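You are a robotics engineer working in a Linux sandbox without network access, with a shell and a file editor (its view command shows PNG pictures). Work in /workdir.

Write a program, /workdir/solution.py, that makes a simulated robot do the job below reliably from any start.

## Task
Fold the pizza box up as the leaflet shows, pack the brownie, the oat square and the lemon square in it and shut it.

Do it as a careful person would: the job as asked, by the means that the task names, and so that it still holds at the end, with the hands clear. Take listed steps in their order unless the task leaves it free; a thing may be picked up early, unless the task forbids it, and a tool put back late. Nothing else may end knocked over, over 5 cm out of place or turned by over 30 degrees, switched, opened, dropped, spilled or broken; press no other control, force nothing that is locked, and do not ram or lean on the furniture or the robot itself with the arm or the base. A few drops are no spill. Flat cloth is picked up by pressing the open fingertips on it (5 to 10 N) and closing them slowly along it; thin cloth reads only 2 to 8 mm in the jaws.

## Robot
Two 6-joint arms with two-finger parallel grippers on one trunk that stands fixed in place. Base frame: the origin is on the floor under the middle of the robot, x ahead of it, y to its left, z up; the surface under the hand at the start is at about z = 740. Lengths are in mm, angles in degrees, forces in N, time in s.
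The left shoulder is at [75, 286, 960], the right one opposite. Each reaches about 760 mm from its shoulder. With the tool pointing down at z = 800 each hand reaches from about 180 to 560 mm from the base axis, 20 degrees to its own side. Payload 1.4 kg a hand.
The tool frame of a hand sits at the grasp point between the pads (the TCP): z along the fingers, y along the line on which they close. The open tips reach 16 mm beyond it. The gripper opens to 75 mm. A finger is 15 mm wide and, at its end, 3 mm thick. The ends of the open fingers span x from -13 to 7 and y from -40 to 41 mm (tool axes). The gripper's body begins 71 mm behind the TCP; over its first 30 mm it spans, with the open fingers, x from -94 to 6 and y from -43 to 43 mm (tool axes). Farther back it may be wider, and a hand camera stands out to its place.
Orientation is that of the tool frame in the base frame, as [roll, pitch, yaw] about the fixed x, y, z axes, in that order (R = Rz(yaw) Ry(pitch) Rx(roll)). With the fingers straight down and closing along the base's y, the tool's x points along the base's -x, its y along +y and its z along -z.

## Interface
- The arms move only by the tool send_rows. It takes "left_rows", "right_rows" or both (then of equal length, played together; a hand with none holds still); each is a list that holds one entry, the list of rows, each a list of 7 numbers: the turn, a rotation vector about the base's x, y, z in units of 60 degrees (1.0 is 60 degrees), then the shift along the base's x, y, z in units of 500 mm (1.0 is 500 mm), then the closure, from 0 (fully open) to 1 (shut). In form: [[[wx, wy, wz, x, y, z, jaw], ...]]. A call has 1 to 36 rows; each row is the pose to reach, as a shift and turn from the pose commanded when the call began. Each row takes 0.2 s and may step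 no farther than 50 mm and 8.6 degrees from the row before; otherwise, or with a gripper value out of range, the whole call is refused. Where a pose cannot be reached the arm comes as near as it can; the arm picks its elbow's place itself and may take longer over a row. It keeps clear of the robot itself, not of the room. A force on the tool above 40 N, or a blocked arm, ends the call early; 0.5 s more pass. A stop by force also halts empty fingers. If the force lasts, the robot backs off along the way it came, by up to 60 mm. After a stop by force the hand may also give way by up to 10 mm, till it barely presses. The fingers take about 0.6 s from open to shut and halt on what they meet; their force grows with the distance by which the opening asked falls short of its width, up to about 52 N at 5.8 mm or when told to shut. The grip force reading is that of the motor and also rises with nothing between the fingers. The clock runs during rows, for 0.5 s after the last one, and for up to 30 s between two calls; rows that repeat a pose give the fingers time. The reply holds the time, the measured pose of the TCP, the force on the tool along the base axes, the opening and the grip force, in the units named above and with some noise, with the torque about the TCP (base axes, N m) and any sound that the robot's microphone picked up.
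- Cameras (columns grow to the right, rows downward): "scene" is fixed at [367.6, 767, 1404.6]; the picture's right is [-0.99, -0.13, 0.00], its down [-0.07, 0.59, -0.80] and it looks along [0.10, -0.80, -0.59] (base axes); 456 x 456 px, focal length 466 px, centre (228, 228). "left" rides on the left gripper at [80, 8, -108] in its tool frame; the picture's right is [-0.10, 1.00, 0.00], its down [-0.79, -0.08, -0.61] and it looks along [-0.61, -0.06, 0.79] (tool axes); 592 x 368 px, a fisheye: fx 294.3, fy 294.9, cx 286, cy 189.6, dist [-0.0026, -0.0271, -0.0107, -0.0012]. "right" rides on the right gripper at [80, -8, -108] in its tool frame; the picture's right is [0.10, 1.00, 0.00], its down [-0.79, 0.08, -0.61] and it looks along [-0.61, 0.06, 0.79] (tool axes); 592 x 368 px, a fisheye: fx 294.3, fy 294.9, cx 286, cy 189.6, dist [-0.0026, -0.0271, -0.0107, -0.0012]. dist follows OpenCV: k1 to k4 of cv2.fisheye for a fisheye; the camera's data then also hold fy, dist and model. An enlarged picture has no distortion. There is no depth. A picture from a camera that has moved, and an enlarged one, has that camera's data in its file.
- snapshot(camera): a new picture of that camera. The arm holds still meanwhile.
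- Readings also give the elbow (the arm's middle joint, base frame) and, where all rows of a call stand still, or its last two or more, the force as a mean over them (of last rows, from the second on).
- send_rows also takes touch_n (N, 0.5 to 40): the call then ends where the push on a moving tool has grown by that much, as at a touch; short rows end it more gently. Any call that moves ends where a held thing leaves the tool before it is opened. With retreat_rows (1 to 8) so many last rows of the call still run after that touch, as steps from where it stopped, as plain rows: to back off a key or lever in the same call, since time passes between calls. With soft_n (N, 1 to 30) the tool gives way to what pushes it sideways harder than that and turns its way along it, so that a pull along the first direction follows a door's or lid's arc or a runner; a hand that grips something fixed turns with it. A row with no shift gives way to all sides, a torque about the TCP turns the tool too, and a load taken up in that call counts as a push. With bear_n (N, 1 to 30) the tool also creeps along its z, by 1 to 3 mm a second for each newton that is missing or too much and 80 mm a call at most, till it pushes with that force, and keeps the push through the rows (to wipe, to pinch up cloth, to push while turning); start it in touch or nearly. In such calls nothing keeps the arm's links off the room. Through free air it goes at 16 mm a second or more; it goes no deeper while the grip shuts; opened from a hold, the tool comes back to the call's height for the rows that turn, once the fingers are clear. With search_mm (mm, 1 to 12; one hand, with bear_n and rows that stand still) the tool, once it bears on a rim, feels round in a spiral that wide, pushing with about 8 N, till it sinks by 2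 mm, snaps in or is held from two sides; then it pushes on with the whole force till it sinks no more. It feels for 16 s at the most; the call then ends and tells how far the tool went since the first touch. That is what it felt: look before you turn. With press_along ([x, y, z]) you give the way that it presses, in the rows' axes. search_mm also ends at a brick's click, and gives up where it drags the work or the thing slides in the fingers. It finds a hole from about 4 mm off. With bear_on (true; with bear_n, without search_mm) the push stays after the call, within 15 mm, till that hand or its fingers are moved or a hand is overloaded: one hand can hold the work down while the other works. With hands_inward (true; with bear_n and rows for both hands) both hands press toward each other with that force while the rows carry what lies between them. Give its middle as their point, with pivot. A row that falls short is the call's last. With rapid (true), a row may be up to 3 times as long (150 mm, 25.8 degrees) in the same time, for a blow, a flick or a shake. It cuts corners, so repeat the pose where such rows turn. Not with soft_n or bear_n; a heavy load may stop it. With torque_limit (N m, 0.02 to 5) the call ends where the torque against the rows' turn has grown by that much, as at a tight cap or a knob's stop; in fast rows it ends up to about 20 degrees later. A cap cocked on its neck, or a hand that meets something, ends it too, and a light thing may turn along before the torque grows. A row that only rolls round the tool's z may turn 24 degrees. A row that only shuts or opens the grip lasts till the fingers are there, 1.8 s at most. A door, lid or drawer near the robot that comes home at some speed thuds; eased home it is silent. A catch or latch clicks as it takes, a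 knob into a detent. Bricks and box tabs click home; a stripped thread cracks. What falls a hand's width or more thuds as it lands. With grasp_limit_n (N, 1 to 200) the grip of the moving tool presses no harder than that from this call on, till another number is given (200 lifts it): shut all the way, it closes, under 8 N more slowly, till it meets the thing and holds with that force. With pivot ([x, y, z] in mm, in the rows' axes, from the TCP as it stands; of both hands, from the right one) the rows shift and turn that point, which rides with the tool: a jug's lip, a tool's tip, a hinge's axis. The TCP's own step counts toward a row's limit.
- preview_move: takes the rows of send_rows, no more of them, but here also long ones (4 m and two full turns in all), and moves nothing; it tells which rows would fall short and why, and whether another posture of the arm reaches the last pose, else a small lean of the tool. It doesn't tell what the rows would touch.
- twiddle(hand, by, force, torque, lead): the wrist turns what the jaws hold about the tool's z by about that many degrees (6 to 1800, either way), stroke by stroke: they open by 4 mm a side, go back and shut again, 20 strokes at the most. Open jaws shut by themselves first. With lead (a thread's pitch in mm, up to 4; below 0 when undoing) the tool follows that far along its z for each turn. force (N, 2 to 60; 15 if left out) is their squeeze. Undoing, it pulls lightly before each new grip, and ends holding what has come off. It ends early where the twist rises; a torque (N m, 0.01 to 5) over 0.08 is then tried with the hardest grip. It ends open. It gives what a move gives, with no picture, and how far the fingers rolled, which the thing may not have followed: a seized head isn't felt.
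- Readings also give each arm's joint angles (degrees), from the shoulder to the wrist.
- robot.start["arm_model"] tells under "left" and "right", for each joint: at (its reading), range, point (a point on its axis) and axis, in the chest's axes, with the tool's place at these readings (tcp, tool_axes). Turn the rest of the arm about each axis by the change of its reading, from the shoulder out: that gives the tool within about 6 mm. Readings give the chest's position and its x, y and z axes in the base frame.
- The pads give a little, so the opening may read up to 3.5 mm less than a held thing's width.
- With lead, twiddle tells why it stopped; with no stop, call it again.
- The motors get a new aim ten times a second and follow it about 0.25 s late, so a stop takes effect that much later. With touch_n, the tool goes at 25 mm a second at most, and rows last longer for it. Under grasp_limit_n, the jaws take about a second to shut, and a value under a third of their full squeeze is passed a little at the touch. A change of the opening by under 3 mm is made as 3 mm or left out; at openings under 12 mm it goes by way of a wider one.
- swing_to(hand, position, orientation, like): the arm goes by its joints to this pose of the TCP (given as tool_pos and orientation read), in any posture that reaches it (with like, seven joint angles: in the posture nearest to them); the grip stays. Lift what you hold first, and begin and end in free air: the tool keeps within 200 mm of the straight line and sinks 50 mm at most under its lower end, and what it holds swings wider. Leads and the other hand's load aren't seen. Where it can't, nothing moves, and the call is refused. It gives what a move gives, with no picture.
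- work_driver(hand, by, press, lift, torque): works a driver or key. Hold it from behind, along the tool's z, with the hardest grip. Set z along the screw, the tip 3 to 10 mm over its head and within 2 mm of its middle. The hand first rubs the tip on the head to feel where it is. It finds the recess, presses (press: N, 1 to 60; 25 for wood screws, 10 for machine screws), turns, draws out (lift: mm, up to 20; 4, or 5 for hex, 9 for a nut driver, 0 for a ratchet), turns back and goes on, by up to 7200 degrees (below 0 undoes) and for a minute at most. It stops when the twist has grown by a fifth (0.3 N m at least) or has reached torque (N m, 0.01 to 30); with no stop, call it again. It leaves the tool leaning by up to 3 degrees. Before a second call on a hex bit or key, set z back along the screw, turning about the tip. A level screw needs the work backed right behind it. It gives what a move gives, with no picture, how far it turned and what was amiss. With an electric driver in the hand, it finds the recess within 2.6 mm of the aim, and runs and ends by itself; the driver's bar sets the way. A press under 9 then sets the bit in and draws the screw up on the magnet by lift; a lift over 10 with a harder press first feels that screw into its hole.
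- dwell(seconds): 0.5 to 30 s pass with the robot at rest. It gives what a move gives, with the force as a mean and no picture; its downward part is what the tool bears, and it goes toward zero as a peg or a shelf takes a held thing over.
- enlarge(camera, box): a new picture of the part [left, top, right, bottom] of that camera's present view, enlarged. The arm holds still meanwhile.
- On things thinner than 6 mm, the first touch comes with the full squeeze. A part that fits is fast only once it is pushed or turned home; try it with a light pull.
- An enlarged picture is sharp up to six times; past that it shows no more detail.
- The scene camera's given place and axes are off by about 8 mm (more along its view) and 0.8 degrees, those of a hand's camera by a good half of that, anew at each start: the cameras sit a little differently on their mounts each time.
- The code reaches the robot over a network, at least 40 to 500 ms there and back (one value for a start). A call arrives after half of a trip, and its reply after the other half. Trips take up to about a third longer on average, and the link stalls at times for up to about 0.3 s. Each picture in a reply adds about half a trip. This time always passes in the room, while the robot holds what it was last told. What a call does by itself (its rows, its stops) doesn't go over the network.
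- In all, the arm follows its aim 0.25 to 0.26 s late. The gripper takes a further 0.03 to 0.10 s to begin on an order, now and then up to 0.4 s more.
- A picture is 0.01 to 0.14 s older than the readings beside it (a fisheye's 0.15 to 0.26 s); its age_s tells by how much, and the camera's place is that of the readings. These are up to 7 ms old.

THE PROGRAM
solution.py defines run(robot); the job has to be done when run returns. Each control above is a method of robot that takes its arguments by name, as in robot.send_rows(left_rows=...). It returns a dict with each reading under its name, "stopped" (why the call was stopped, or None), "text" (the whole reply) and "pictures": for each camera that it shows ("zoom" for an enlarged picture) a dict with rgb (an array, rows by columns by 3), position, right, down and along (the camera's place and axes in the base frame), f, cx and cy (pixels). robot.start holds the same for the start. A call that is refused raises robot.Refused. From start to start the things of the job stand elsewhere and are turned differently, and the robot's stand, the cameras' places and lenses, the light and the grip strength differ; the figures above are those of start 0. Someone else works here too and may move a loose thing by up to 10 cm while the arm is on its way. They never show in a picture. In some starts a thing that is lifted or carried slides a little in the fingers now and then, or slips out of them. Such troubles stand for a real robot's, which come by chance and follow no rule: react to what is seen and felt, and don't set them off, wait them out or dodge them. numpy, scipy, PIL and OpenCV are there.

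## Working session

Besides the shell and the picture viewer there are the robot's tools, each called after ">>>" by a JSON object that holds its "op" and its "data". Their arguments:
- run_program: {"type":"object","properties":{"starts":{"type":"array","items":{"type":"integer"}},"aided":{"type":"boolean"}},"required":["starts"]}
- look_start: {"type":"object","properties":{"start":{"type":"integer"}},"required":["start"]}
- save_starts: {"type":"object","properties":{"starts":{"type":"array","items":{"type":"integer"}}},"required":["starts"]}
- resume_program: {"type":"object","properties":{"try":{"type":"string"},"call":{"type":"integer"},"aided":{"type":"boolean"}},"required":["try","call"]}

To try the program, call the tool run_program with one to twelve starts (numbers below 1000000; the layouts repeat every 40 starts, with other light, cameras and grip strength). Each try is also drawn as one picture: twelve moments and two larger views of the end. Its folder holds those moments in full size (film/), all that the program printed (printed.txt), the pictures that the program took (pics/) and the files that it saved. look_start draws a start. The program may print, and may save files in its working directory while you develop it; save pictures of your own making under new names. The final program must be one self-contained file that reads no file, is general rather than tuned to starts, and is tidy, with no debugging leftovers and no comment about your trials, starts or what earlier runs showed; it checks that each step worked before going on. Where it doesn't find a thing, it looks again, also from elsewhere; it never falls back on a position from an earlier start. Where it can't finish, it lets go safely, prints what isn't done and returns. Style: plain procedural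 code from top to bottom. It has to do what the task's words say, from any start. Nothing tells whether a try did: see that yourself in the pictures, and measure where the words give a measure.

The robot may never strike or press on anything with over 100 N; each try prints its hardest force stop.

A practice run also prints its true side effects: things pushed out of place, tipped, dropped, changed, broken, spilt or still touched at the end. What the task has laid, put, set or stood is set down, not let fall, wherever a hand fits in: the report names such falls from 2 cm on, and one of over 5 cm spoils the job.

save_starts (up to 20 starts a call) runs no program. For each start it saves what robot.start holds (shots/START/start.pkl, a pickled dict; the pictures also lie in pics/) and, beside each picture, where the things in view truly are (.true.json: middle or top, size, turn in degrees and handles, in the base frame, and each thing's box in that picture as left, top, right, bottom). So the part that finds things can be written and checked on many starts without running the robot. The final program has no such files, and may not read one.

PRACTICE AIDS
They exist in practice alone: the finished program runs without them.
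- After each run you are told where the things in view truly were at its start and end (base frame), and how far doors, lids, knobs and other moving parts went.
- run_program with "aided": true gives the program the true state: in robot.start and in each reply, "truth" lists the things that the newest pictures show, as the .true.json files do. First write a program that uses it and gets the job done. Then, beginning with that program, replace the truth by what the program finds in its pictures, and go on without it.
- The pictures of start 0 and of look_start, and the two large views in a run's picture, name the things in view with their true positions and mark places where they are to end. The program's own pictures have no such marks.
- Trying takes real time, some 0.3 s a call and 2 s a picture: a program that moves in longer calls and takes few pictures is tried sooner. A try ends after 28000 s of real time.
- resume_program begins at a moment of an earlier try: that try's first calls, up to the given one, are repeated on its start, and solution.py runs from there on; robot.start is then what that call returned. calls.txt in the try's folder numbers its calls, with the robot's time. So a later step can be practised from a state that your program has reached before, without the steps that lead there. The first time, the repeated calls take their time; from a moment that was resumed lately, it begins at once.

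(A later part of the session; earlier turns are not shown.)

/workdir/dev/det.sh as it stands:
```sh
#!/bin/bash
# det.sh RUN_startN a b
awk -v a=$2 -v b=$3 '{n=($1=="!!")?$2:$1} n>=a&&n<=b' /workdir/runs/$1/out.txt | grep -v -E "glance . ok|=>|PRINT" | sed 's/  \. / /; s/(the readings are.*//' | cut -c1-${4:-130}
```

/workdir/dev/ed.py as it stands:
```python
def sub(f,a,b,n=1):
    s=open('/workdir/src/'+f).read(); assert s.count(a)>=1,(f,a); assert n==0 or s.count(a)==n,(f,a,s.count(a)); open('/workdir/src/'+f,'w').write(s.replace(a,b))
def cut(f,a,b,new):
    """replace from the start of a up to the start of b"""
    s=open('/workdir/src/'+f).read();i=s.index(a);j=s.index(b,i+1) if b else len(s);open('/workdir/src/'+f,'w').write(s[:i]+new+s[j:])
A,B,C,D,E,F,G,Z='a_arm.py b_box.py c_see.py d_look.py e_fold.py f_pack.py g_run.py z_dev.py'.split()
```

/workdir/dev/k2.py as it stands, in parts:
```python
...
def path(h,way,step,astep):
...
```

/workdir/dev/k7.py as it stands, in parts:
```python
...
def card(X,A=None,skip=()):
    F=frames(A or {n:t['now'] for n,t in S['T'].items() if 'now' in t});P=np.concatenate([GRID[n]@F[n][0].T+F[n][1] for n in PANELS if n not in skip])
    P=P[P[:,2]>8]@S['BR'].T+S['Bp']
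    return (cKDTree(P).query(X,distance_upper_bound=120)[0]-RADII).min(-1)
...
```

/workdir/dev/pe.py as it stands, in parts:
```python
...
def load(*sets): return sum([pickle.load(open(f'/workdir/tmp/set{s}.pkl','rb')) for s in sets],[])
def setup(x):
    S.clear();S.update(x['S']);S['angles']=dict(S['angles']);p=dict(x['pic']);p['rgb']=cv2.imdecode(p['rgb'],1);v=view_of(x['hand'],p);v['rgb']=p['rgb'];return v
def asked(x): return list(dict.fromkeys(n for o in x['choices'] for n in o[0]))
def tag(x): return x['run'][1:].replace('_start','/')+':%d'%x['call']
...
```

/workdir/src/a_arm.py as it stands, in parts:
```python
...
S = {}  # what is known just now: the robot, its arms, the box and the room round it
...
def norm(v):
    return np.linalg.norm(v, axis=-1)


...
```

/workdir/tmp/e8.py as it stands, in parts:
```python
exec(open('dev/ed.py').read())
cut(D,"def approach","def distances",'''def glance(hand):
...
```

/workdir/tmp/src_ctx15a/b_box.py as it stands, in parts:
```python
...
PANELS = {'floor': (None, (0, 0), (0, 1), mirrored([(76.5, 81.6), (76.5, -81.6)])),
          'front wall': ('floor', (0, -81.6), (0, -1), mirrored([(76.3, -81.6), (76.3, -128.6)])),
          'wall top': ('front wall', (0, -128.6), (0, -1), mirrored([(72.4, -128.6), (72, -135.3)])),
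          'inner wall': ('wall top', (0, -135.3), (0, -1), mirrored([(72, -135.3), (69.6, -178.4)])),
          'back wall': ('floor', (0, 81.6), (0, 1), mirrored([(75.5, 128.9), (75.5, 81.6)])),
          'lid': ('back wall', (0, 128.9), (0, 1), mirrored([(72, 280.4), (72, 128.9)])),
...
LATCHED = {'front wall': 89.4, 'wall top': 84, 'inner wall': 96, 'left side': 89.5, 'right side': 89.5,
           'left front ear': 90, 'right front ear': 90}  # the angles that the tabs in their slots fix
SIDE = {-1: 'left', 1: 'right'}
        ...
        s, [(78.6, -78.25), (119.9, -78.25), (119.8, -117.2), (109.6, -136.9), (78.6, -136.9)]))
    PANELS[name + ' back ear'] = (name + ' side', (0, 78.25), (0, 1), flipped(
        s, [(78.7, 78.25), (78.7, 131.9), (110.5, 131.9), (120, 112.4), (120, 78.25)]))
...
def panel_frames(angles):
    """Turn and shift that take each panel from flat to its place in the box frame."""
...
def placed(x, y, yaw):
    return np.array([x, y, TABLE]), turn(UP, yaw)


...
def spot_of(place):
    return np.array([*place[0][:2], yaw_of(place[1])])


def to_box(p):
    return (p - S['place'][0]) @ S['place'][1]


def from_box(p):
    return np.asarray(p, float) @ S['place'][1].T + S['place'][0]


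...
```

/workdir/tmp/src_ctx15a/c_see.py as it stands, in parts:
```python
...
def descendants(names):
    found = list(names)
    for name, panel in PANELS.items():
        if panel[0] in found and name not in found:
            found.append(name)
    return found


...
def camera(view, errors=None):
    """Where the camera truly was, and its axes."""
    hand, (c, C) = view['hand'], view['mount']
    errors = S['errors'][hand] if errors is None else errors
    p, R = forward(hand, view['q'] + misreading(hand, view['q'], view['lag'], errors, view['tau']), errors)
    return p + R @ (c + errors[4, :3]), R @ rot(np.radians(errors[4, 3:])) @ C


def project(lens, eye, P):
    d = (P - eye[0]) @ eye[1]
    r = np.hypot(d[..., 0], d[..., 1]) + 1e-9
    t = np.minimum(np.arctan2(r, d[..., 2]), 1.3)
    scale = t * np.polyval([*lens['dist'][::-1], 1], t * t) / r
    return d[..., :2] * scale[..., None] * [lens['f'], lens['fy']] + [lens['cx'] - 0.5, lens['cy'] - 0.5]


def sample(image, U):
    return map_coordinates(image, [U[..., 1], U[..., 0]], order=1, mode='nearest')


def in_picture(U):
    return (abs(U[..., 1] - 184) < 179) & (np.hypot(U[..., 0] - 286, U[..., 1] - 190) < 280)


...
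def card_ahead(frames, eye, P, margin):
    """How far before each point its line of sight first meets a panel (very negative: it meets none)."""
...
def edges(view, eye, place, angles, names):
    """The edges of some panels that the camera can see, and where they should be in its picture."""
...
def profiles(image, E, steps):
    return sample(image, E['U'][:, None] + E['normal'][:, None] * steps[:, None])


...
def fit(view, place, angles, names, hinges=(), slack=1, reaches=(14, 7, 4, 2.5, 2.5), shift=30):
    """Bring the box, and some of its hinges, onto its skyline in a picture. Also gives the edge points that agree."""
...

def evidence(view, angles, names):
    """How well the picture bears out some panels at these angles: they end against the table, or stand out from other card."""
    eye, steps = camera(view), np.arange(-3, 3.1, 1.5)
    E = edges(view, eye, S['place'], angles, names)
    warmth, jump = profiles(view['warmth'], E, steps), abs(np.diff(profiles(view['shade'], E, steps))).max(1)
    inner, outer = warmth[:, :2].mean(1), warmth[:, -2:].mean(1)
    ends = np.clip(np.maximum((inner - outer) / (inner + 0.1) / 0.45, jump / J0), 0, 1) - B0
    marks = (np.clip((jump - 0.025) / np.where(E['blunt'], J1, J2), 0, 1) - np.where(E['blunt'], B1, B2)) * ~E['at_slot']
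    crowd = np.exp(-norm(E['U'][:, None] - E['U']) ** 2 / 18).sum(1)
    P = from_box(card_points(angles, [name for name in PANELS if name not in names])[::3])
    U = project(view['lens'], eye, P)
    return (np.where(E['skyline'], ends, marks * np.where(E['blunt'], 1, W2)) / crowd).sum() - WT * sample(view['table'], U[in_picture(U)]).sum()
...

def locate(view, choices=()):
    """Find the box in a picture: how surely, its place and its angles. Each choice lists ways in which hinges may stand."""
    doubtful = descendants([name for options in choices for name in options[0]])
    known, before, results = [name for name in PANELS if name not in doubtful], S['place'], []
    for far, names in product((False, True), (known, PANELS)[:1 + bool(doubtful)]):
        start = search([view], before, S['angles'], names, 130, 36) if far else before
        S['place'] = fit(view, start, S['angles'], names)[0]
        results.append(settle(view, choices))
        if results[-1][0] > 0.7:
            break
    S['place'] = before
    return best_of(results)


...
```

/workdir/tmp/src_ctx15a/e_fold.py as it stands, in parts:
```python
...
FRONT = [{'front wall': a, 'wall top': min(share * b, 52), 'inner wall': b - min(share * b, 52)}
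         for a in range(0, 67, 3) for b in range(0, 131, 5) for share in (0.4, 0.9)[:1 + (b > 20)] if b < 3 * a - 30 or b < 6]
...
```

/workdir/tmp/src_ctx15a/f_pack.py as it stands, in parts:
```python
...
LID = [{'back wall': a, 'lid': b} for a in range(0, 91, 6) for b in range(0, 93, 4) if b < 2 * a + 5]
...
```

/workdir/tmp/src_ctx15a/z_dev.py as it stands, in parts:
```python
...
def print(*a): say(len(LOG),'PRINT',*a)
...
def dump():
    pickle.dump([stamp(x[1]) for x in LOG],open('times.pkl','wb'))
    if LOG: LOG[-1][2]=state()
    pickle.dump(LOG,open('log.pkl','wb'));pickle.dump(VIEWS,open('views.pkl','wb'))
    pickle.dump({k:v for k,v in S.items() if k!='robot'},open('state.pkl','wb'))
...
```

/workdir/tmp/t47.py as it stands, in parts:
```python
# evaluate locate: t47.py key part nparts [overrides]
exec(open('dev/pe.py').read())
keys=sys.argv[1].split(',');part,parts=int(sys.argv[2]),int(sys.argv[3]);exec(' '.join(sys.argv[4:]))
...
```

```bash
cd /workdir; python3 - <<'E'
exec(open('dev/ed.py').read())
cut(C,"def evidence(","def locate(",'''def backdrop(view, angles, names):
    """The points of the table, in the box frame, that no other panels hide, and whether card (1) or table (-1) shows there."""
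    eye, P = camera(view), np.mgrid[-300:301:7, -300:440:7, 0:1].reshape(3, -1).T
    U, others = project(view['lens'], eye, from_box(P)), {n: f for n, f in panel_frames(angles).items() if n not in names}
    free = in_picture(U) & (card_ahead(others, to_box(eye[0]), P, 2) < -9e3)
    return P[free], sample(view['card'] - view['table'], U[free])


def evidence(view, angles, names, ground):
    """How well the picture bears out some panels at these angles: they cover card, end against the table or stand out from card."""
    eye, steps, (P, votes) = camera(view), np.arange(-3, 3.1, 1.5), ground
    E = edges(view, eye, S['place'], angles, names)
    warmth, jump = profiles(view['warmth'], E, steps), abs(np.diff(profiles(view['shade'], E, steps))).max(1)
    inner, outer, beyond = warmth[:, :2].mean(1), warmth[:, -2:].mean(1), profiles(view['card'], E, steps[-1:] + 1.5)[:, 0]
    ends = np.clip(np.maximum((inner - outer) / (inner + 0.1) / 0.45, jump / 0.6), 0, 1) * (1 - WB * beyond) - 0.5
    marks = (np.clip((jump - 0.025) / np.where(E['blunt'], 0.13, 0.06), 0, 1) - 0.42) * np.where(E['blunt'], 1, 0.7) * ~E['at_slot']
    crowd = np.exp(-norm(E['U'][:, None] - E['U']) ** 2 / 18).sum(1)
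    own = {name: frame for name, frame in panel_frames(angles).items() if name in names}
    return (np.where(E['skyline'], ends, marks) / crowd).sum() + WA * votes[card_ahead(own, to_box(eye[0]), P, 0) > -9e3].sum()
WA=.1;WB=.7


def settle(view, choices):
    """Choose how the hinges stand, with the box at its supposed place, and fit it all to the picture."""
    angles = dict(S['angles'])
    for options in choices:
        names = descendants(options[0])
        ground = backdrop(view, angles, names)
        angles.update(max(options, key=lambda option: evidence(view, dict(angles, **option), names, ground)))
    if angles['inner wall'] == LATCHED['inner wall']:
        angles.update(LATCHED)
    hinges = [name for name, panel in PANELS.items() if angles[name] != LATCHED.get(name)
              and (angles[name] > 5 or angles.get(panel[0], 0) > 60)]
    place, angles, _, quality = fit(view, S['place'], angles, PANELS, hinges, 1, (4, 2.5, 2.5))
    return quality, placed(*spot_of(place)), angles


''')
E
cat > tmp/t74.py <<'E'
# cached evaluation of the evidence: for each view store per-hypothesis terms at the fitted place
exec(open('dev/pe.py').read())
part=int(sys.argv[1])
keys="side,front wall,back wall,wing,flap".split(',')
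D=[x for x in load('71','70') if x['kind']=='locate' and x['tilt']<3 and any(k in (asked(x)+['none'])[0] for k in keys)]
hard='71/45:694 71/48:299 71/48:316 71/49:106 71/59:94 71/71:371 71/78:514 70/2:371 70/39:333 71/40:154 71/40:559 71/48:260 71/57:114 71/59:144 71/71:389 70/17:396 70/17:439 70/8:240 70/8:512 70/8:592'.split()
D=[x for i,x in enumerate(D) if tag(x) in hard or i%2==0 or 'wall' in asked(x)[0]][part::2];out=[]
def terms(view,angles,names,ground):
    eye, steps, (P, votes) = camera(view), np.arange(-3, 3.1, 1.5), ground
    E = edges(view, eye, S['place'], angles, names)
    warmth, jump = profiles(view['warmth'], E, steps), abs(np.diff(profiles(view['shade'], E, steps))).max(1)
    inner, outer, beyond = warmth[:, :2].mean(1), warmth[:, -2:].mean(1), profiles(view['card'], E, steps[-1:] + 1.5)[:, 0]
    e = np.clip(np.maximum((inner - outer) / (inner + 0.1) / 0.45, jump / 0.6), 0, 1)
    marks = (np.clip((jump - 0.025) / np.where(E['blunt'], 0.13, 0.06), 0, 1) - 0.42) * np.where(E['blunt'], 1, 0.7) * ~E['at_slot']
    c = 1/np.exp(-norm(E['U'][:, None] - E['U']) ** 2 / 18).sum(1);sk=E['skyline']
    own = {name: frame for name, frame in panel_frames(angles).items() if name in names}
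    v=votes[card_ahead(own, to_box(eye[0]), P, 0) > -9e3]
    return [(e*c)[sk].sum(),(e*beyond*c)[sk].sum(),c[sk].sum(),(marks*c)[~sk].sum(),v[v>0].sum(),-v[v<0].sum()]
for x in D:
    v=setup(x);N=asked(x);k=[k for k in keys if k in N[0]][0];opts=x['choices'][0]
    if k=='front wall': opts=FRONT
    if k=='back wall' and len(N)==2: opts=LID
    if k=='side': opts=[{N[0]:a,N[0][:-4]+'front ear':e,N[0][:-4]+'back ear':e} for a in range(-4,111,2) for e in (0,-12,-24) if a>70 or not e]
    names=descendants(opts[0]);known=[n for n in PANELS if n not in names]
    pl=fit(v,S['place'],S['angles'],known)[0]
    if norm(spot_of(pl)-x['spot'])>10: pl=fit(v,placed(*x['spot']),S['angles'],known)[0]
    S['place']=pl;g=backdrop(v,S['angles'],names)
    out.append(dict(tag=tag(x),k=k,opts=opts,T=x['T'],terms=np.array([terms(v,dict(S['angles'],**o),names,g) for o in opts])))
pickle.dump(out,open(f'tmp/terms{part}.pkl','wb'))
E
cat > tmp/t75.py <<'E'
import pickle,numpy as np
D=sum([pickle.load(open(f'/workdir/tmp/terms{p}.pkl','rb')) for p in (0,1)],[])
def ev(B0,WB,WC,WT,show=0,WM=1):
    R={};bad=[]
    for x in D:
        o=x['opts'][(x['terms']@[1,-WB,-B0,WM,WC,-WT]).argmax()];N=list(o);T=x['T'];e=[o[N[0]]-T[N[0]]]
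        if x['k']=='front wall': e+=[sum(o[n]-T[n] for n in N[1:])/3]
        if x['k']=='back wall': e=[sum(o[n]-T[n] for n in N[:2]),e[0]/2]
        m=max(map(abs,e));R.setdefault(x['k'],[]).append(m)
        if m>(7 if T[N[0]]>25 else 10): bad.append(x['tag']+' '+x['k'][:4]+' '+' '.join(f'{o[n]:.0f}/{T[n]:.0f}' for n in N[:3]))
    print(B0,WB,WC,WT,WM,'bad',len(bad),' '.join(f'{k[:4]} {np.mean(np.minimum(r,15)):.1f}' for k,r in R.items()))
    if show: print('; '.join(bad))
if __name__=='__main__':
    print(len(D))
    for WB in (0,.7):
        for WC,WT in ((0,.1),(.05,.05),(.1,.1),(.2,.2),(.4,.4),(.1,.3)): ev(.5,WB,WC,WT)
    ev(.5,.7,.1,.1,1)
E
(timeout 560 python3 tmp/t74.py 0 & timeout 560 python3 tmp/t74.py 1; wait); python3 tmp/t75.py
```

```text
310
0.5 0 0 0.1 1 bad 23 side 2.1 fron 3.0 flap 5.2 wing 4.5 back 3.4
0.5 0 0.05 0.05 1 bad 20 side 2.2 fron 3.1 flap 5.3 wing 4.3 back 2.9
0.5 0 0.1 0.1 1 bad 20 side 2.1 fron 2.9 flap 5.3 wing 3.8 back 3.2
0.5 0 0.2 0.2 1 bad 16 side 1.9 fron 2.8 flap 4.8 wing 3.4 back 3.5
0.5 0 0.4 0.4 1 bad 18 side 1.9 fron 2.7 flap 5.2 wing 3.4 back 3.6
0.5 0 0.1 0.3 1 bad 15 side 2.0 fron 2.6 flap 5.2 wing 3.5 back 3.1
0.5 0.7 0 0.1 1 bad 23 side 2.1 fron 3.0 flap 5.2 wing 4.5 back 3.7
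0.5 0.7 0.05 0.05 1 bad 21 side 2.1 fron 3.2 flap 5.3 wing 4.3 back 3.2
0.5 0.7 0.1 0.1 1 bad 21 side 2.1 fron 3.1 flap 5.3 wing 3.8 back 3.5
0.5 0.7 0.2 0.2 1 bad 17 side 1.9 fron 2.8 flap 4.8 wing 3.4 back 3.6
0.5 0.7 0.4 0.4 1 bad 18 side 1.9 fron 2.6 flap 5.2 wing 3.4 back 3.5
0.5 0.7 0.1 0.3 1 bad 16 side 2.0 fron 2.7 flap 5.2 wing 3.5 back 3.1
0.5 0.7 0.1 0.1 1 bad 21 side 2.1 fron 3.1 flap 5.3 wing 3.8 back 3.5
71/40:559 back 30/30 20/7 56/99; 71/45:694 back 30/30 20/7 56/100; 71/48:260 fron 42/51 52/7 8/1; 71/71:349 fron 48/53 16/16 24/1; 71/71:389 flap 12/1; 70/17:396 fron 63/53 30/43 45/3; 70/2:371 flap 86/103; 70/34:405 back 30/35 12/0; 70/36:436 wing 34/42; 70/39:390 flap 18/5; 70/39:636 back 84/89 64/73 91/88; 71/48:299 fron 45/52 32/12 4/2; 71/48:316 fron 45/52 32/12 4/1; 71/48:356 fron 48/53 16/13 24/1; 71/48:435 flap 14/1; 71/59:94 side 110/92 0/-32 0/-33; 70/34:274 flap 20/8; 70/34:513 back 90/90 84/92 91/88; 70/36:415 wing 32/41; 70/8:240 fron 45/52 52/52 48/7; 70/8:330 flap 20/4
```

```bash
cd /workdir; cat > tmp/t76.py <<'E'
import sys;sys.path.insert(0,'/workdir/tmp')
from t75 import *
for B0 in (.35,.5,.65):
    for WM in (.5,1,1.5): ev(B0,0,.18,.3,0,WM)
ev(.5,0,.18,.3,1)
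for x in D:
    if x['k']=='side':
        m=[list(o.values())[1]==0 for o in x['opts']];x['opts']=[o for o,k in zip(x['opts'],m) if k];x['terms']=x['terms'][m]
ev(.5,0,.18,.3,1)
E
python3 tmp/t76.py
```

```text
0.35 0 0.18 0.3 0.5 bad 21 side 2.1 fron 2.9 flap 5.2 wing 3.4 back 3.4
0.35 0 0.18 0.3 1 bad 18 side 2.0 fron 2.7 flap 5.2 wing 3.4 back 3.5
0.35 0 0.18 0.3 1.5 bad 17 side 1.9 fron 2.8 flap 5.2 wing 3.3 back 3.5
0.5 0 0.18 0.3 0.5 bad 19 side 2.1 fron 2.6 flap 5.4 wing 3.4 back 3.4
0.5 0 0.18 0.3 1 bad 17 side 1.9 fron 2.6 flap 5.2 wing 3.4 back 3.4
0.5 0 0.18 0.3 1.5 bad 17 side 2.0 fron 2.7 flap 5.0 wing 3.3 back 3.5
0.65 0 0.18 0.3 0.5 bad 15 side 1.9 fron 2.5 flap 5.3 wing 3.4 back 3.2
0.65 0 0.18 0.3 1 bad 15 side 2.0 fron 2.5 flap 5.0 wing 3.4 back 3.2
0.65 0 0.18 0.3 1.5 bad 15 side 2.0 fron 2.5 flap 5.5 wing 3.4 back 3.5
0.5 0 0.18 0.3 1 bad 17 side 1.9 fron 2.6 flap 5.2 wing 3.4 back 3.4
71/40:559 back 30/30 20/7 56/99; 71/45:694 back 30/30 20/7 56/100; 71/48:260 fron 39/51 32/7 4/1; 71/71:389 flap 84/1; 70/17:396 fron 63/53 30/43 45/3; 70/2:371 flap 86/103; 70/34:405 back 30/35 12/0; 70/39:636 back 84/89 64/73 91/88; 71/48:299 fron 45/52 32/12 4/2; 71/48:316 fron 45/52 32/12 4/1; 71/48:356 fron 45/53 32/13 4/1; 71/48:435 flap 14/1; 70/34:274 flap 20/8; 70/34:513 back 90/90 84/92 91/88; 70/36:415 wing 32/41; 70/8:240 fron 48/52 32/52 48/7; 70/8:330 flap 20/4
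0.5 0 0.18 0.3 1 bad 18 side 2.0 fron 2.6 flap 5.2 wing 3.4 back 3.4
71/40:559 back 30/30 20/7 56/99; 71/45:694 back 30/30 20/7 56/100; 71/48:260 fron 39/51 32/7 4/1; 71/71:389 flap 84/1; 70/17:396 fron 63/53 30/43 45/3; 70/2:371 flap 86/103; 70/34:405 back 30/35 12/0; 70/39:636 back 84/89 64/73 91/88; 71/48:299 fron 45/52 32/12 4/2; 71/48:316 fron 45/52 32/12 4/1; 71/48:356 fron 45/53 32/13 4/1; 71/48:435 flap 14/1; 71/59:94 side 110/92 0/-32 0/-33; 70/34:274 flap 20/8; 70/34:513 back 90/90 84/92 91/88; 70/36:415 wing 32/41; 70/8:240 fron 48/52 32/52 48/7; 70/8:330 flap 20/4
```

```bash
cd /workdir; for r in 070_start34 070_start36 071_start40 071_start45 071_start78; do n=$(grep -m1 "=> plan_wings" runs/$r/out.txt | cut -d' ' -f1); echo "== $r $n"; awk -v a=$n '{n=($1=="!!")?$2:$1} n>=a&&n<=a+62' runs/$r/out.txt | grep -E " l .* r |!!" | head -19 | sed 's/  \. / /; s/w[0-9.]* r/ r/' | cut -c1-150; done
```

```text
== 070_start34 459
473  l -108,199,112 e3,-4,-3 F-0,-0,2  r 106,198,113 e1,-2,-1 F0,-0,1 w36.3 | 378,121,-90 
474  l -94,199,112 e-1,-2,-3 F0,1,-1  r 92,198,113 e1,1,-0 F0,-1,1 w36.3 | 378,121,-90 
475  l -86,196,116 e3,-1,-3 F1,-1,1  r 85,195,116 e-0,2,-1 F-1,-0,-0 w36.3 | 378,122,-90 bw37 llw64 rlw60
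476  l -79,193,119 e5,-1,-3 F4,-1,0  r 79,193,119 e-1,-1,-3 F-3,-1,1 w36.6 | 378,122,-90 llw78 rlw72
477  l -77,193,119 e1,-6,-6 F4,-1,3  r 77,193,119 e-1,2,1 F-3,-0,2 w36.6 | 377,121,-89 llw80
478  l -74,193,119 e1,-4,-4 F4,-1,3  r 74,193,119 e1,1,-0 F-3,-1,2 w36.3 | 378,120,-90 llw87 rlw80
479  l -72,193,119 e1,-4,-3 F5,-0,2  r 72,193,119 e2,-1,-1 F-4,-1,2 w36.3 | 379,120,-90 llw93 rlw88
480  l -72,193,119 e2,-3,-3 F5,-0,2  r 72,193,119 e2,-1,-1 F-5,-1,2 w36.3 | 379,120,-90 
481  l -72,177,132 e1,-1,-1 F5,-1,2  r 72,177,132 e-1,1,1 F-7,1,-0 w36.3 | 378,120,-90 bw44 llw95 rlw91
482  l -72,152,146 e1,-1,-1 F4,-1,2  r 72,152,146 e-1,-1,1 F-7,1,-1 w36.3 | 378,120,-89 bw53 l7 rbe86
483  l -72,127,154 e0,-1,-0 F4,-2,2  r 72,127,154 e-2,0,3 F-8,2,-2 w36.3 | 378,119,-89 bw60 llw98 l11
484  l -72,102,158 e1,-1,-0 F3,-3,-1  r 72,102,158 e-2,-0,4 F-7,2,-2 w36.3 | 377,119,-89 bw66 l15
485  l -72,74,158 e-0,0,1 F3,-2,-0  r 72,74,158 e-1,-1,2 F-6,1,-3 w36.3 | 377,119,-89 bw76 lbe88 rbe88
486  l -72,47,153 e1,-3,-1 F7,2,-3  r 72,47,153 e1,1,-0 F-5,-1,-3 w54.0 | 377,119,-89 bw86 rlw88
487  l -72,22,144 e2,-7,-4 F6,1,-2  r 72,22,144 e2,0,-3 F-4,-2,-1 w67.3 | 374,119,-90 llw96 l22 rbe90
488  l -72,0,130 e2,-5,-2 F6,1,-2  r 72,0,130 e5,-2,-6 F-2,-3,1 w67.3 | 369,118,-91 l33
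489  l -72,-14,113 e4,-11,-4 F7,0,-3  r 72,-14,113 e5,-3,-7 F-3,-2,1 w67.3 | 369,118,-91 llw102 l46
490  l -72,-24,93 e4,-14,-4 F4,-0,-0  r 72,-24,93 e4,-4,-7 F-2,-2,2 w62.5 | 369,118,-92 l59
491  l -72,-31,72 e2,-11,-4 F3,0,-0  r 72,-31,72 e2,-5,-6 F-2,-0,1 w34.0 | 367,119,-93 llw104 l71
== 070_start36 571
577  l -102,197,114 e1,-3,-3 F-0,-0,2  r 105,198,113 e2,-2,-3 F-0,0,-0 w36.0 | 357,151,-91 
578  l -88,197,114 e0,-0,-2 F0,1,-1  r 91,198,113 e1,-0,1 F0,-1,0 w36.0 | 357,151,-90 
579  l -83,195,116 e-1,-0,-2 F1,0,-1  r 84,195,116 e2,-0,-0 F-1,0,-0 w36.1 | 357,152,-90 llw66 rlw61
580  l -79,193,117 e-1,0,-3 F3,-0,0  r 79,193,117 e-1,-1,0 F-3,-0,-0 w36.3 | 357,152,-90 llw73 rlw73
581  l -77,193,118 e-3,-3,-5 F3,-1,2  r 77,193,118 e-4,2,3 F-4,-0,1 w36.3 | 357,151,-89 llw80 rlw78
582  l -74,193,118 e-2,-3,-5 F3,-2,3  r 74,193,118 e-3,0,3 F-3,-1,2 w36.1 | 357,151,-89 llw86 rlw87
583  l -72,193,118 e-0,-1,-3 F4,-1,2  r 72,193,118 e-1,-2,2 F-5,-1,2 w36.1 | 357,150,-90 llw90 rlw94
584  l -72,193,118 e-0,-1,-3 F4,-1,2  r 72,193,118 e-1,-2,1 F-4,-1,1 w36.1 | 357,150,-90 
585  l -72,177,131 e-1,1,-1 F4,-0,2  r 72,177,131 e-4,-1,3 F-7,1,-0 w36.1 | 357,150,-90 bw40 llw92 l11 rlw98
586  l -72,153,144 e-1,-1,0 F4,-0,2  r 72,153,144 e-3,-3,2 F-7,2,-1 w36.1 | 357,150,-90 bw48 l13
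587  l -72,129,152 e-1,-0,-0 F3,-2,1  r 72,129,152 e-3,-3,2 F-8,2,-2 w36.1 | 357,150,-90 bw54 l18 rbe86
588  l -72,104,156 e-2,1,-0 F3,-2,-2  r 72,104,156 e-4,-4,1 F-5,1,-1 w36.1 | 356,150,-90 bw58 lbe87 l25
589  l -72,77,156 e-2,-1,-2 F2,-3,-1  r 72,77,156 e-3,-5,-0 F-3,-2,-1 w36.1 | 356,150,-89 bw69
590  l -72,50,152 e-2,-3,-6 F3,-1,-2  r 72,50,152 e-1,-6,-5 F-5,1,-3 w54.7 | 355,151,-88 bw79 lbe89 llw90 rbe89 rlw94
591  l -72,24,143 e-2,-3,-5 F2,-2,1  r 72,24,143 e-1,-4,-5 F-2,-2,-0 w65.1 | 353,151,-87 l20
592  l -72,-0,129 e-1,-2,-1 F4,-1,-1  r 72,-0,129 e2,-5,-5 F-2,-2,1 w65.3 | 347,151,-87 l30
593  l -72,-14,112 e2,-6,-2 F6,0,-3  r 72,-14,112 e2,-9,-8 F-3,-1,1 w65.1 | 349,150,-88 llw93 l44 rlw100
594  l -72,-24,93 e3,-10,-2 F5,0,-3  r 72,-24,93 e3,-12,-10 F-0,-1,3 w62.3 | 349,149,-88 llw90 l57 rlw98
595  l -72,-31,72 e-0,-9,-6 F3,0,-0  r 72,-31,72 e1,-11,-6 F-1,-0,2 w38.1 | 352,152,-87 llw87 l71
== 071_start40 514
536  l -103,197,113 e2,-3,-2 F-0,0,0  r 100,195,115 e3,-0,-1 F0,-0,0 w36.4 | 426,127,-91 
537  l -89,197,113 e-2,-2,-3 F1,3,-3  r 86,195,115 e-0,-0,-0 F1,-2,1 w36.4 | 426,127,-91 
538  l -84,195,116 e2,-0,-2 F1,-0,-0  r 82,194,116 e-1,-1,-0 F-1,-0,0 w36.4 | 426,128,-91 
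539  l -79,193,117 e4,-2,-3 F2,-0,-0  r 79,193,117 e-1,-1,-0 F-2,0,-0 w36.8 | 426,128,-91 llw74 rlw75
540  l -77,193,118 e3,-5,-5 F2,-2,2  r 77,193,118 e2,1,-1 F-2,-1,1 w36.8 | 425,125,-91 
541  l -74,193,118 e3,-5,-3 F2,-2,2  r 74,192,118 e4,-1,-1 F-3,-1,1 w36.8 | 427,125,-91 bw37 llw80 rlw80
542  l -72,192,118 e3,-2,-2 F4,-1,2  r 72,192,118 e3,-0,-3 F-4,-1,1 w36.8 | 427,125,-91 llw90 rlw88
543  l -72,192,118 e3,-2,-2 F4,-1,2  r 72,192,118 e3,-0,-3 F-3,-1,1 w36.8 | 427,125,-91 
544  l -72,177,131 e2,-2,-1 F4,-0,2  r 72,177,131 e1,2,-1 F-6,1,-1 w36.8 | 424,124,-90 bw40 llw93 rlw92
545  l -72,153,144 e2,-2,-0 F3,-1,1  r 72,153,144 e1,2,0 F-6,1,-0 w36.8 | 424,125,-90 bw49 l10
546  l -72,129,152 e2,-0,2 F3,-1,1  r 72,129,152 e1,1,2 F-5,0,-1 w36.8 | 423,125,-90 bw55 l16 rbe86
547  l -72,104,155 e1,0,2 F3,-2,-0  r 72,104,155 e0,2,4 F-7,2,-3 w36.8 | 423,124,-89 bw59 l22
548  l -72,77,155 e1,-3,-0 F3,-1,-2  r 72,77,155 e1,2,3 F-6,1,-3 w41.6 | 422,124,-89 bw68
549  l -72,51,151 e7,-8,-5 F4,1,-2  r 72,51,151 e-3,-4,-2 F-3,-1,-2 w57.4 | 421,124,-89 bw76 llw99 rbe88 rlw107
550  l -72,24,142 e12,-16,-5 F0,0,-0  r 72,24,142 e-6,-13,-10 F0,-1,0 w65.5 | 421,124,-89 bw30 rbe84
551  l -72,-1,129 e13,-16,-2 F-1,-0,-0  r 72,-1,129 e-5,-15,-8 F0,-1,0 w65.5 | 421,124,-89 
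552  l -72,-14,112 e13,-17,-2 F1,0,-2  r 72,-14,112 e-4,-13,-6 F1,-1,1 w65.5 | 421,124,-89 
553  l -72,-24,93 e11,-14,-1 F0,0,-1  r 72,-24,93 e-3,-12,-6 F1,-1,1 w61.6 | 421,124,-89 
554  l -72,-31,72 e9,-12,-3 F-1,-0,0  r 72,-31,72 e-2,-10,-7 F1,-0,1 w34.6 | 421,124,-89 
== 071_start45 658
671  l -93,194,118 e3,-4,-3 F-0,-0,1  r 96,195,117 e0,-4,-2 F-1,2,-2 w35.6 | 379,148,-90 
672  l -79,194,118 e-0,-4,-2 F1,2,-2  r 82,195,117 e-1,0,1 F0,-0,-0 w35.6 | 379,148,-90 
673  l -79,194,118 e-1,-3,-3 F1,3,-2  r 80,195,117 e1,1,-0 F-0,-0,0 w35.6 | 379,149,-90 
674  l -79,194,118 e-1,-2,-3 F1,2,-2  r 79,194,118 e1,-0,-1 F-1,-0,0 w35.6 | 379,149,-90 rlw71
675  l -77,194,119 e-4,-2,-3 F1,-1,1  r 77,194,119 e-1,1,-1 F-0,-2,3 w35.7 | 379,149,-90 rlw73
676  l -74,193,119 e-2,-2,-2 F2,-1,1  r 74,193,119 e-1,-2,-1 F-2,-1,3 w35.7 | 379,150,-90 llw86 rlw84
677  l -72,193,119 e-1,-1,-0 F3,-0,1  r 72,193,119 e-2,-3,-0 F-3,-1,2 w35.7 | 380,150,-90 llw98 rlw93
678  l -72,193,119 e-1,-1,-0 F3,-0,1  r 72,193,119 e-2,-3,-1 F-2,-1,2 w35.7 | 380,150,-90 
679  l -72,177,132 e-1,-1,-1 F3,-0,1  r 72,177,132 e-4,-4,-1 F-5,0,-0 w35.7 | 376,151,-90 bw40
680  l -72,153,146 e-1,0,0 F2,-1,2  r 72,153,146 e-4,-2,1 F-6,2,-1 w35.7 | 375,152,-91 bw49 llw100 l11
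681  l -72,128,154 e-2,1,1 F1,-2,2  r 72,128,154 e-5,-3,1 F-4,0,-1 w35.7 | 375,152,-91 bw55 lbe87 l15
682  l -72,103,158 e-2,-0,-3 F2,-1,-0  r 72,103,158 e-3,-7,-5 F-4,1,-1 w35.7 | 375,152,-91 bw61 llw98 l19 rlw91
683  l -72,75,158 e-2,-2,-4 F1,-3,1  r 72,75,158 e-4,-5,-5 F-3,1,-1 w35.6 | 375,152,-91 bw70 rlw93
684  l -72,47,153 e1,-8,-9 F4,3,-2  r 72,47,153 e-2,-8,-12 F-1,-1,-0 w53.9 | 374,152,-91 lbe89 llw100 l17 rbe89 rlw88
685  l -72,22,144 e6,-10,-5 F1,2,-1  r 72,22,144 e-6,-13,-6 F2,-2,1 w66.6 | 374,152,-91 bw30 lbe85 rbe87
686  l -72,0,130 e3,-9,-7 F1,1,-1  r 72,0,130 e-4,-11,-5 F2,-1,1 w66.6 | 374,152,-91 
687  l -72,-14,113 e2,-10,-6 F2,1,-3  r 72,-14,113 e-1,-12,-9 F3,-2,2 w66.6 | 374,152,-91 
688  l -72,-24,93 e1,-11,-6 F0,0,-1  r 72,-24,93 e2,-9,-8 F1,-0,0 w60.8 | 374,152,-91 
689  l -72,-31,72 e-1,-7,-5 F0,0,-1  r 72,-31,72 e4,-7,-8 F-1,0,0 w35.7 | 374,152,-91 
== 071_start78 605
616  l -103,204,106 e3,-3,-3 F0,1,-1  r 102,203,107 e2,-2,-2 F0,0,-0 w35.5 | 382,159,-91 
617  l -89,204,106 e0,-1,-3 F1,2,-2  r 88,203,107 e1,0,0 F1,-1,1 w35.5 | 382,159,-91 
618  l -83,202,109 e7,-1,-2 F0,-1,1  r 83,202,109 e-6,-4,-0 F-0,0,-0 w35.5 | 382,159,-91 
619  l -79,201,110 e5,-2,-2 F2,-0,-0  r 79,201,110 e-5,-3,0 F-2,0,-0 w35.7 | 382,159,-91 llw72
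620  l -77,200,111 e5,-4,-3 F1,-2,2  r 77,200,111 e-1,-2,-3 F0,-2,3 w35.5 | 382,158,-91 
621  l -74,200,111 e3,-3,-1 F1,-1,1  r 74,200,111 e0,-1,-0 F-2,-0,1 w35.5 | 384,158,-91 bw36
622  l -72,200,111 e0,-2,-1 F2,-1,2  r 72,200,111 e2,-1,-2 F-3,0,1 w35.5 | 384,158,-91 
623  l -72,200,111 e0,-0,0 F3,-0,1  r 72,200,111 e2,-0,-2 F-3,0,1 w35.7 | 385,158,-91 
624  l -72,184,125 e0,-1,-2 F3,-0,2  r 72,184,125 e1,0,-3 F-5,1,0 w35.7 | 379,157,-91 bw41
625  l -72,161,141 e-1,-1,-1 F3,-1,2  r 72,161,141 e-0,1,-1 F-5,1,-0 w35.5 | 379,158,-90 bw50 lbe87
626  l -72,135,151 e-1,1,1 F3,-1,1  r 72,135,151 e-0,2,-1 F-6,1,-1 w35.7 | 378,158,-91 bw57 l14
627  l -72,110,155 e1,-1,0 F3,-2,0  r 72,110,155 e-1,-0,-4 F-3,-1,-1 w35.5 | 371,158,-92 bw61 l20 rbe88
628  l -72,82,156 e1,-1,-0 F2,-3,-1  r 72,82,156 e-1,-0,-1 F-3,-0,-1 w35.7 | 370,158,-92 bw70 l22
629  l -72,54,153 e10,-11,-8 F2,-0,-1  r 72,54,153 e-4,-10,-11 F-3,1,-2 w52.9 | 323,155,-93 bw74 lbe88 llw68 l16
630  l -72,28,144 e13,-13,-7 F-0,-1,-1  r 72,28,144 e-3,-11,-9 F-2,-0,-0 w66.0 | 288,155,-94 bw71
631  l -72,1,131 e10,-11,-3 F-0,-1,0  r 72,1,131 e-4,-10,-5 F0,-1,0 w66.0 | 240,160,-94 bw62 l13
632  l -72,-13,114 e10,-11,-2 F2,-0,-2  r 72,-13,114 e-3,-7,-2 F0,-1,0 w66.0 | 202,160,-94 bw50 lbe87
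633  l -72,-24,94 e11,-13,-2 F1,-0,-1  r 72,-24,94 e-4,-10,-3 F1,-1,1 w60.1 | 171,163,-95 t1 bw42 l6 lf109
634  l -72,-31,72 e10,-12,-1 F-1,-0,-0  r 72,-31,72 e-2,-8,-5 F2,-1,1 w39.1 | 153,176,-100 t3 bw27 lbe85 l2 lf119 rbe86
```

```bash
cd /workdir; for r in runs/070_start* runs/071_start*; do echo -n "${r:5}: "; grep -E "look.* (llw|rlw)[-0-9]+/" $r/out.txt | grep -v " bw[0-9]*/" | sed -E 's/.*look( BAD)? . q[0-9.]+ d[-0-9,]+ //; s/\|.*//' | grep -oE "^.*" | awk '{for(i=1;i<=NF;i++) if($i ~ /^(llw|rlw)/){printf "%s ", $i}}'; echo; done; diff <(sed -n '/^def ratchet/,/^def stroke_way/p;/^def fold_flap/,/^# ----/p' tmp/src_ctx13/e_fold.py) <(sed -n '/^def ratchet/,/^def stroke_way/p;/^def fold_flap/,/^# ----/p' src/e_fold.py) | grep "^<" | cut -c1-170
```

```text
070_start13: rlw8/5 rlw34/34 rlw59/57 llw36/36 llw59/58 
070_start17: rlw2/0 rlw0/0 rlw0/0 rlw2/0 rlw2/0 rlw0/0 rlw-2/0 rlw0/0 rlw2/0 rlw0/0 rlw0/0 rlw0/0 rlw2/0 rlw3/0 
070_start2: rlw-4/0 rlw-4/0 rlw-4/0 rlw-4/0 rlw-4/0 rlw-4/0 rlw-4/0 rlw-4/0 rlw-4/0 rlw5/0 rlw4/0 rlw2/0 rlw4/0 rlw5/0 
070_start21: 
070_start24: 
070_start30: 
070_start34: rlw7/4 rlw12/10 rlw45/44 rlw53/52 llw39/38 llw58/58 
070_start36: rlw2/10 rlw40/40 rlw41/40 rlw41/40 rlw40/40 rlw43/40 rlw41/40 rlw41/41 rlw38/41 rlw41/42 rlw44/42 rlw45/43 rlw53/53 llw33/35 llw59/57 
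070_start39: rlw-4/2 rlw8/7 rlw41/41 rlw52/52 llw11/10 llw43/42 llw59/58 
070_start8: rlw5/0 rlw2/0 rlw5/0 rlw0/0 rlw-4/0 rlw-4/0 rlw-2/0 rlw-4/0 rlw4/0 rlw4/0 rlw12/0 rlw9/0 rlw14/0 rlw8/0 
071_start40: rlw0/0 rlw3/0 rlw4/2 rlw21/21 rlw68/70 llw8/7 llw68/64 
071_start45: rlw4/0 rlw4/0 rlw5/0 rlw4/0 rlw4/0 rlw3/0 rlw3/0 rlw4/0 rlw3/0 rlw4/0 rlw7/2 rlw10/8 rlw68/68 llw78/74 
071_start48: rlw0/0 rlw-2/0 rlw-2/1 rlw-2/0 rlw-2/0 rlw0/0 rlw0/0 rlw0/0 rlw2/0 rlw0/0 rlw0/0 rlw0/1 rlw0/1 rlw0/1 
071_start49: 
071_start53: rlw-2/0 rlw0/0 rlw-2/0 rlw0/0 rlw4/1 rlw0/0 rlw-2/0 rlw-2/0 rlw0/0 rlw0/0 rlw0/0 rlw-4/0 rlw0/0 rlw-2/0 
071_start57: 
071_start59: 
071_start66: rlw4/0 rlw3/0 rlw5/4 rlw9/8 rlw72/69 llw-2/1 llw52/52 
071_start71: rlw3/0 rlw4/0 rlw2/0 rlw2/0 rlw2/0 rlw0/0 rlw0/0 rlw2/1 rlw2/0 rlw2/0 rlw2/0 rlw2/1 rlw2/0 rlw2/0 
071_start78: rlw4/0 rlw9/7 rlw76/73 llw0/0 llw2/0 llw2/0 llw4/0 llw74/67 
< def ratchet(hand, g, start, slope):
<     L = g['length']
<     wide = L + 13
<     for tilt in g['tilts'][sum(start > angle for angle in (12, 20, 30)):]:
<         work(hand, [astride(g, a - 1, 1.5, level, L, 0, 17, 2)], wait=5, grasp_limit_n=10)
<         work(hand, [astride(g, a, 1.5, tilt, span, 0, 17)], swing=5)
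<         if slipped or tilt == g['tilts'][-1]:
<     """Fold a flap beyond its angle, in stages, until it springs back to that angle."""
<     (least, end), slopes = FLAPS[name][2:], [3.8, 3.2, 4.6, 5.5]
<     for _ in range(14):
<         if start < (41 if len(g['tilts']) > 3 else 30):
<             attempt(ratchet, hand, g, start, slopes[0])
<             slopes = slopes[1:] + slopes[:1]
<         elif attempt(stroke, hand, g, start, end):
<             end = min(end + 3, 177)
<         look([range_of(name, -4, 110)], slant=25 * (start < 30))
<         if S['angles'][name] > least:
```

```bash
cd /workdir; for r in 071_start48 071_start53 070_start34; do n=$(grep -m1 "=> plan_flap right lid wing" runs/$r/out.txt | cut -d' ' -f1); echo "== $r $n"; bash dev/det.sh $r $n $((n+34)) 100 | grep -v -E "planned" | head -22; done;  n=$(grep -m1 "=> plan_flap left lid wing" runs/070_start34/out.txt | cut -d' ' -f1);bash dev/det.sh 070_start34 $n $((n+14)) 100; n=$(grep -m1 "=> plan_flap lid flap" runs/071_start48/out.txt | cut -d' ' -f1);bash dev/det.sh 071_start48 $n $((n+24)) 100
```

```text
== 071_start48 636
636 look l q0.83 d0,-2,-0 fw67/62 wt-2/13 lf104/103 lfe79/86 | 292,152,-79 
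639  l 91,201,2 e3,2,6 F-0,1,-18 w50.7 | 292,151,-79 
640  l 71,201,3 e5,1,4 F-1,0,-16 w39.0 | 293,151,-80 
641  l 70,201,3 e6,1,5 F-2,1,-15 w39.0 | 293,151,-80 
642  l 69,201,3 e-4,-0,-1 F-1,-1,-8 w12.9 | 294,150,-80 
643  l 69,201,3 e10,-3,5 F-1,0,-10 w49.9 | 294,150,-80 
644  l 47,201,62 e-2,-1,-2 F0,-1,4 w74.9 | 294,150,-80 
646 look l q0.73 d3,-2,0 wt-2/13 lfe79/86 rlw0/0 | 294,150,-80 
649  l 91,201,2 e5,1,5 F-0,1,-18 w50.7 | 295,150,-80 
650  l 71,201,3 e4,1,5 F-1,0,-16 w37.8 | 295,150,-80 
651  l 70,201,3 e4,1,5 F-2,0,-15 w37.8 | 295,150,-80 
652  l 69,201,3 e-3,0,1 F-1,-0,-9 w18.7 | 296,149,-80 
653  l 69,201,3 e5,-2,4 F-1,0,-11 w50.3 | 296,149,-81 
654  l 47,201,62 e-2,-3,-2 F0,-1,4 w74.9 | 296,149,-80 
656 look l q0.73 d3,-2,-0 wt-2/13 lfe79/86 rlw-2/0 | 296,149,-80 
659  l 91,201,2 e4,-0,5 F-0,1,-17 w49.5 | 296,149,-80 
660  l 71,201,3 e7,-2,4 F-1,1,-15 w37.4 | 298,148,-81 
661  l 70,201,3 e7,-0,5 F-2,1,-15 w37.4 | 298,148,-81 
662  l 69,201,3 e-3,-2,-0 F-2,-1,-7 w14.4 | 298,148,-81 
663  l 69,201,3 e7,-5,4 F-1,1,-11 w50.7 | 298,147,-82 
664  l 47,201,62 e-1,-2,-2 F0,-1,4 w74.9 | 299,150,-80 
666 look l q0.73 d4,-3,0 wt-2/13 lfe79/86 rlw-2/1 | 299,150,-80 
== 071_start53 385
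385 look l q0.87 d-1,-1,-0 lf104/103 lfe83/90 | 257,170,-90 
388  l 91,201,2 e2,3,3 F0,1,-19 w50.8 | 258,170,-90 
389  l 71,201,3 e4,3,2 F-1,0,-17 w38.6 | 258,169,-90 
390  l 70,201,3 e6,3,2 F-2,1,-17 w38.6 | 258,169,-90 
391  l 69,201,3 e-5,0,-4 F-3,-2,-6 w12.2 | 258,169,-90 
392  l 69,201,3 e7,-1,2 F-1,-1,-10 w49.8 | 258,169,-90 
393  l 47,201,62 e-1,0,-1 F0,-1,4 w74.9 | 257,170,-90 
395 look l q0.88 d2,-2,-1 lfe84/90 rlw-2/0 | 258,170,-90 
398  l 91,201,2 e4,3,3 F0,1,-19 w50.8 | 258,170,-90 
399  l 71,201,3 e4,4,3 F-1,1,-18 w38.9 | 258,169,-90 
400  l 70,201,3 e5,3,3 F-2,0,-17 w36.3 | 258,169,-90 rlw2
401  l 69,201,3 e-3,1,-2 F-3,-2,-7 w16.8 | 258,169,-90 
402  l 69,201,3 e4,-3,1 F-1,-0,-11 w49.8 | 258,169,-90 
403  l 47,201,62 e-1,-3,0 F0,-1,4 w74.9 | 259,171,-89 
405 look l q0.85 d2,-2,-1 lfe84/90 rlw0/0 | 259,171,-89 
408  l 91,201,2 e3,0,3 F0,1,-19 w50.8 | 259,171,-89 
409  l 71,201,3 e7,-0,2 F-1,1,-16 w38.0 | 260,169,-90 
410  l 70,201,3 e8,2,3 F-2,1,-17 w38.0 | 260,169,-90 
411  l 69,201,3 e-4,-2,-3 F-3,-2,-5 w15.2 | 259,169,-90 rlw0
412  l 69,201,3 e7,-4,1 F-1,-0,-11 w50.2 | 259,169,-90 
413  l 47,201,62 e0,-1,-1 F-0,-1,4 w74.6 | 259,170,-90 
415 look l q0.85 d2,-1,-0 rlw-2/0 | 259,170,-90 
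== 070_start34 312
312 look l q0.76 d2,-1,-0 lf102/103 | 239,121,-87 
315  l 91,215,2 e6,3,4 F0,1,-19 w49.6 | 239,121,-87 
316  l 71,215,3 e6,3,4 F-1,1,-18 w39.2 | 240,120,-88 
317  l 70,215,3 e7,3,4 F-2,1,-17 w39.2 | 240,120,-88 
318  l 69,215,3 e-7,-2,-5 F-1,-2,-6 w0.7 | 238,120,-89 rlw4
319  l 69,215,3 e8,-3,4 F-1,1,-12 w50.7 | 238,120,-89 
320  l 47,215,62 e-1,-2,-2 F-0,-1,5 w75.1 | 238,121,-88 
322 look l q0.66 d-0,-1,-1 rlw7/4 | 238,121,-88 
325  l 91,215,2 e2,-1,4 F0,1,-19 w50.7 | 238,121,-88 
326  l 71,215,3 e6,-0,4 F-1,1,-18 w39.2 | 238,120,-89 
327  l 70,215,3 e7,1,4 F-2,2,-18 w39.2 | 238,120,-89 
328  l 69,215,3 e-8,-3,-5 F-0,-1,-8 w0.0 | 238,119,-90 rlw10
329  l 69,215,3 e9,-3,4 F-1,1,-12 w50.0 | 237,119,-90 
330  l 47,215,62 e-1,-1,-2 F0,-1,4 w74.7 | 237,120,-90 
332 look l q0.65 d0,-1,-0 rlw12/10 | 237,120,-90 
335  l 91,215,2 e6,4,4 F0,1,-19 w50.7 | 237,120,-90 
336  l 71,215,3 e8,4,4 F-1,1,-17 w38.9 | 238,118,-91 
337  l 70,215,3 e9,5,4 F-2,1,-17 w38.9 | 238,118,-91 
338  l 69,215,3 e6,6,5 F-2,-1,-7 w33.7 | 238,119,-90 rlw46
339  l 69,215,3 e4,3,4 F-0,0,-12 w50.0 | 238,119,-90 rlw18
340  l 69,215,3 e7,4,2 F-0,0,-15 w50.3 | 238,119,-90 
341  l 70,215,3 e7,5,4 F-2,0,-15 w36.3 | 238,119,-91 
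357 look l q0.79 d-0,-1,-0 rlw53/52 | 232,122,-88 
357 planned left score 16 n1 cpu1 t930 232,120,-88
360  l -91,215,2 e1,4,4 F1,2,-23 w50.7 | 232,122,-88 
361  l -71,215,3 e1,3,4 F2,1,-18 w39.2 | 232,124,-87 
362  l -70,215,3 e-1,4,4 F3,2,-21 w39.2 | 232,124,-87 
363  l -69,215,3 e3,0,2 F0,1,-17 w37.7 | 233,124,-87 llw36
364  l -69,215,3 e2,2,4 F-1,2,-20 w50.3 | 233,124,-87 llw12
365  l -69,215,3 e-2,5,5 F0,-0,-13 w51.1 | 233,124,-87 
366  l -70,215,3 e-2,3,4 F3,1,-17 w37.7 | 233,125,-87 
367  l -69,215,3 e-0,-1,-0 F1,-0,-15 w34.4 | 233,125,-87 llw61
368  l -69,215,3 e1,1,1 F-1,1,-19 w49.6 | 233,125,-87 llw28
369  l -69,215,3 e-4,4,5 F1,1,-15 w50.3 | 233,125,-87 llw24
370  l -70,215,3 e-1,2,4 F3,1,-17 w34.4 | 233,125,-87 
371  l -69,215,3 e0,-1,-0 F1,0,-16 w31.8 | 233,125,-87 llw79
358 look r q0.84 d0,-0,-0 fw53/53 wt8/13 iw11/1 | 521,179,-80 
358 Unfinished: the front wall does not lock
358 ===== creasing the lid's wings and flap cpu144
358 drag 523,179,-80 -> 285,149,-78
362  l -82,0,28 e0,-1,1 F1,-0,-4 w2.0 | 521,179,-80 
363  l -95,-242,28 e4,11,4 F1,-1,-8 w2.0 | 294,148,-77 t1 fw61
364  l -106,-242,82 e-0,1,0 F-1,1,5 w30.0 | 295,148,-77 fw59
366 look l q0.79 d-1,0,-0 wt8/13 iw11/1 | 295,148,-77 
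366 drag 296,149,-77 -> 285,149,-78
369  l -82,0,28 e1,-0,0 F1,-1,-6 w2.0 | 295,148,-77 
370  l -85,-9,28 e4,7,1 F0,-1,-3 w2.0 | 292,148,-78 t1 fw62
371  l -96,-9,82 e2,-0,1 F-1,1,6 w30.0 | 293,148,-78 
373 look l q0.79 d-1,1,0 wt7/13 iw10/1 | 293,148,-78 fw60
373 drag 294,149,-77 -> 285,149,-78
376  l -81,0,28 e0,-2,1 F1,-1,-7 w2.0 | 293,149,-78 
377  l -84,-8,28 e4,4,2 F0,-0,-3 w2.0 | 291,148,-78 t1 fw62
378  l -93,-8,82 e0,-1,2 F-1,1,6 w30.0 | 291,148,-78 
380 look l q0.80 d-0,-1,-0 wt6/13 iw9/1 | 291,148,-78 
380 planned left score 4 n58 cpu11 t1090 292,148,-78
```

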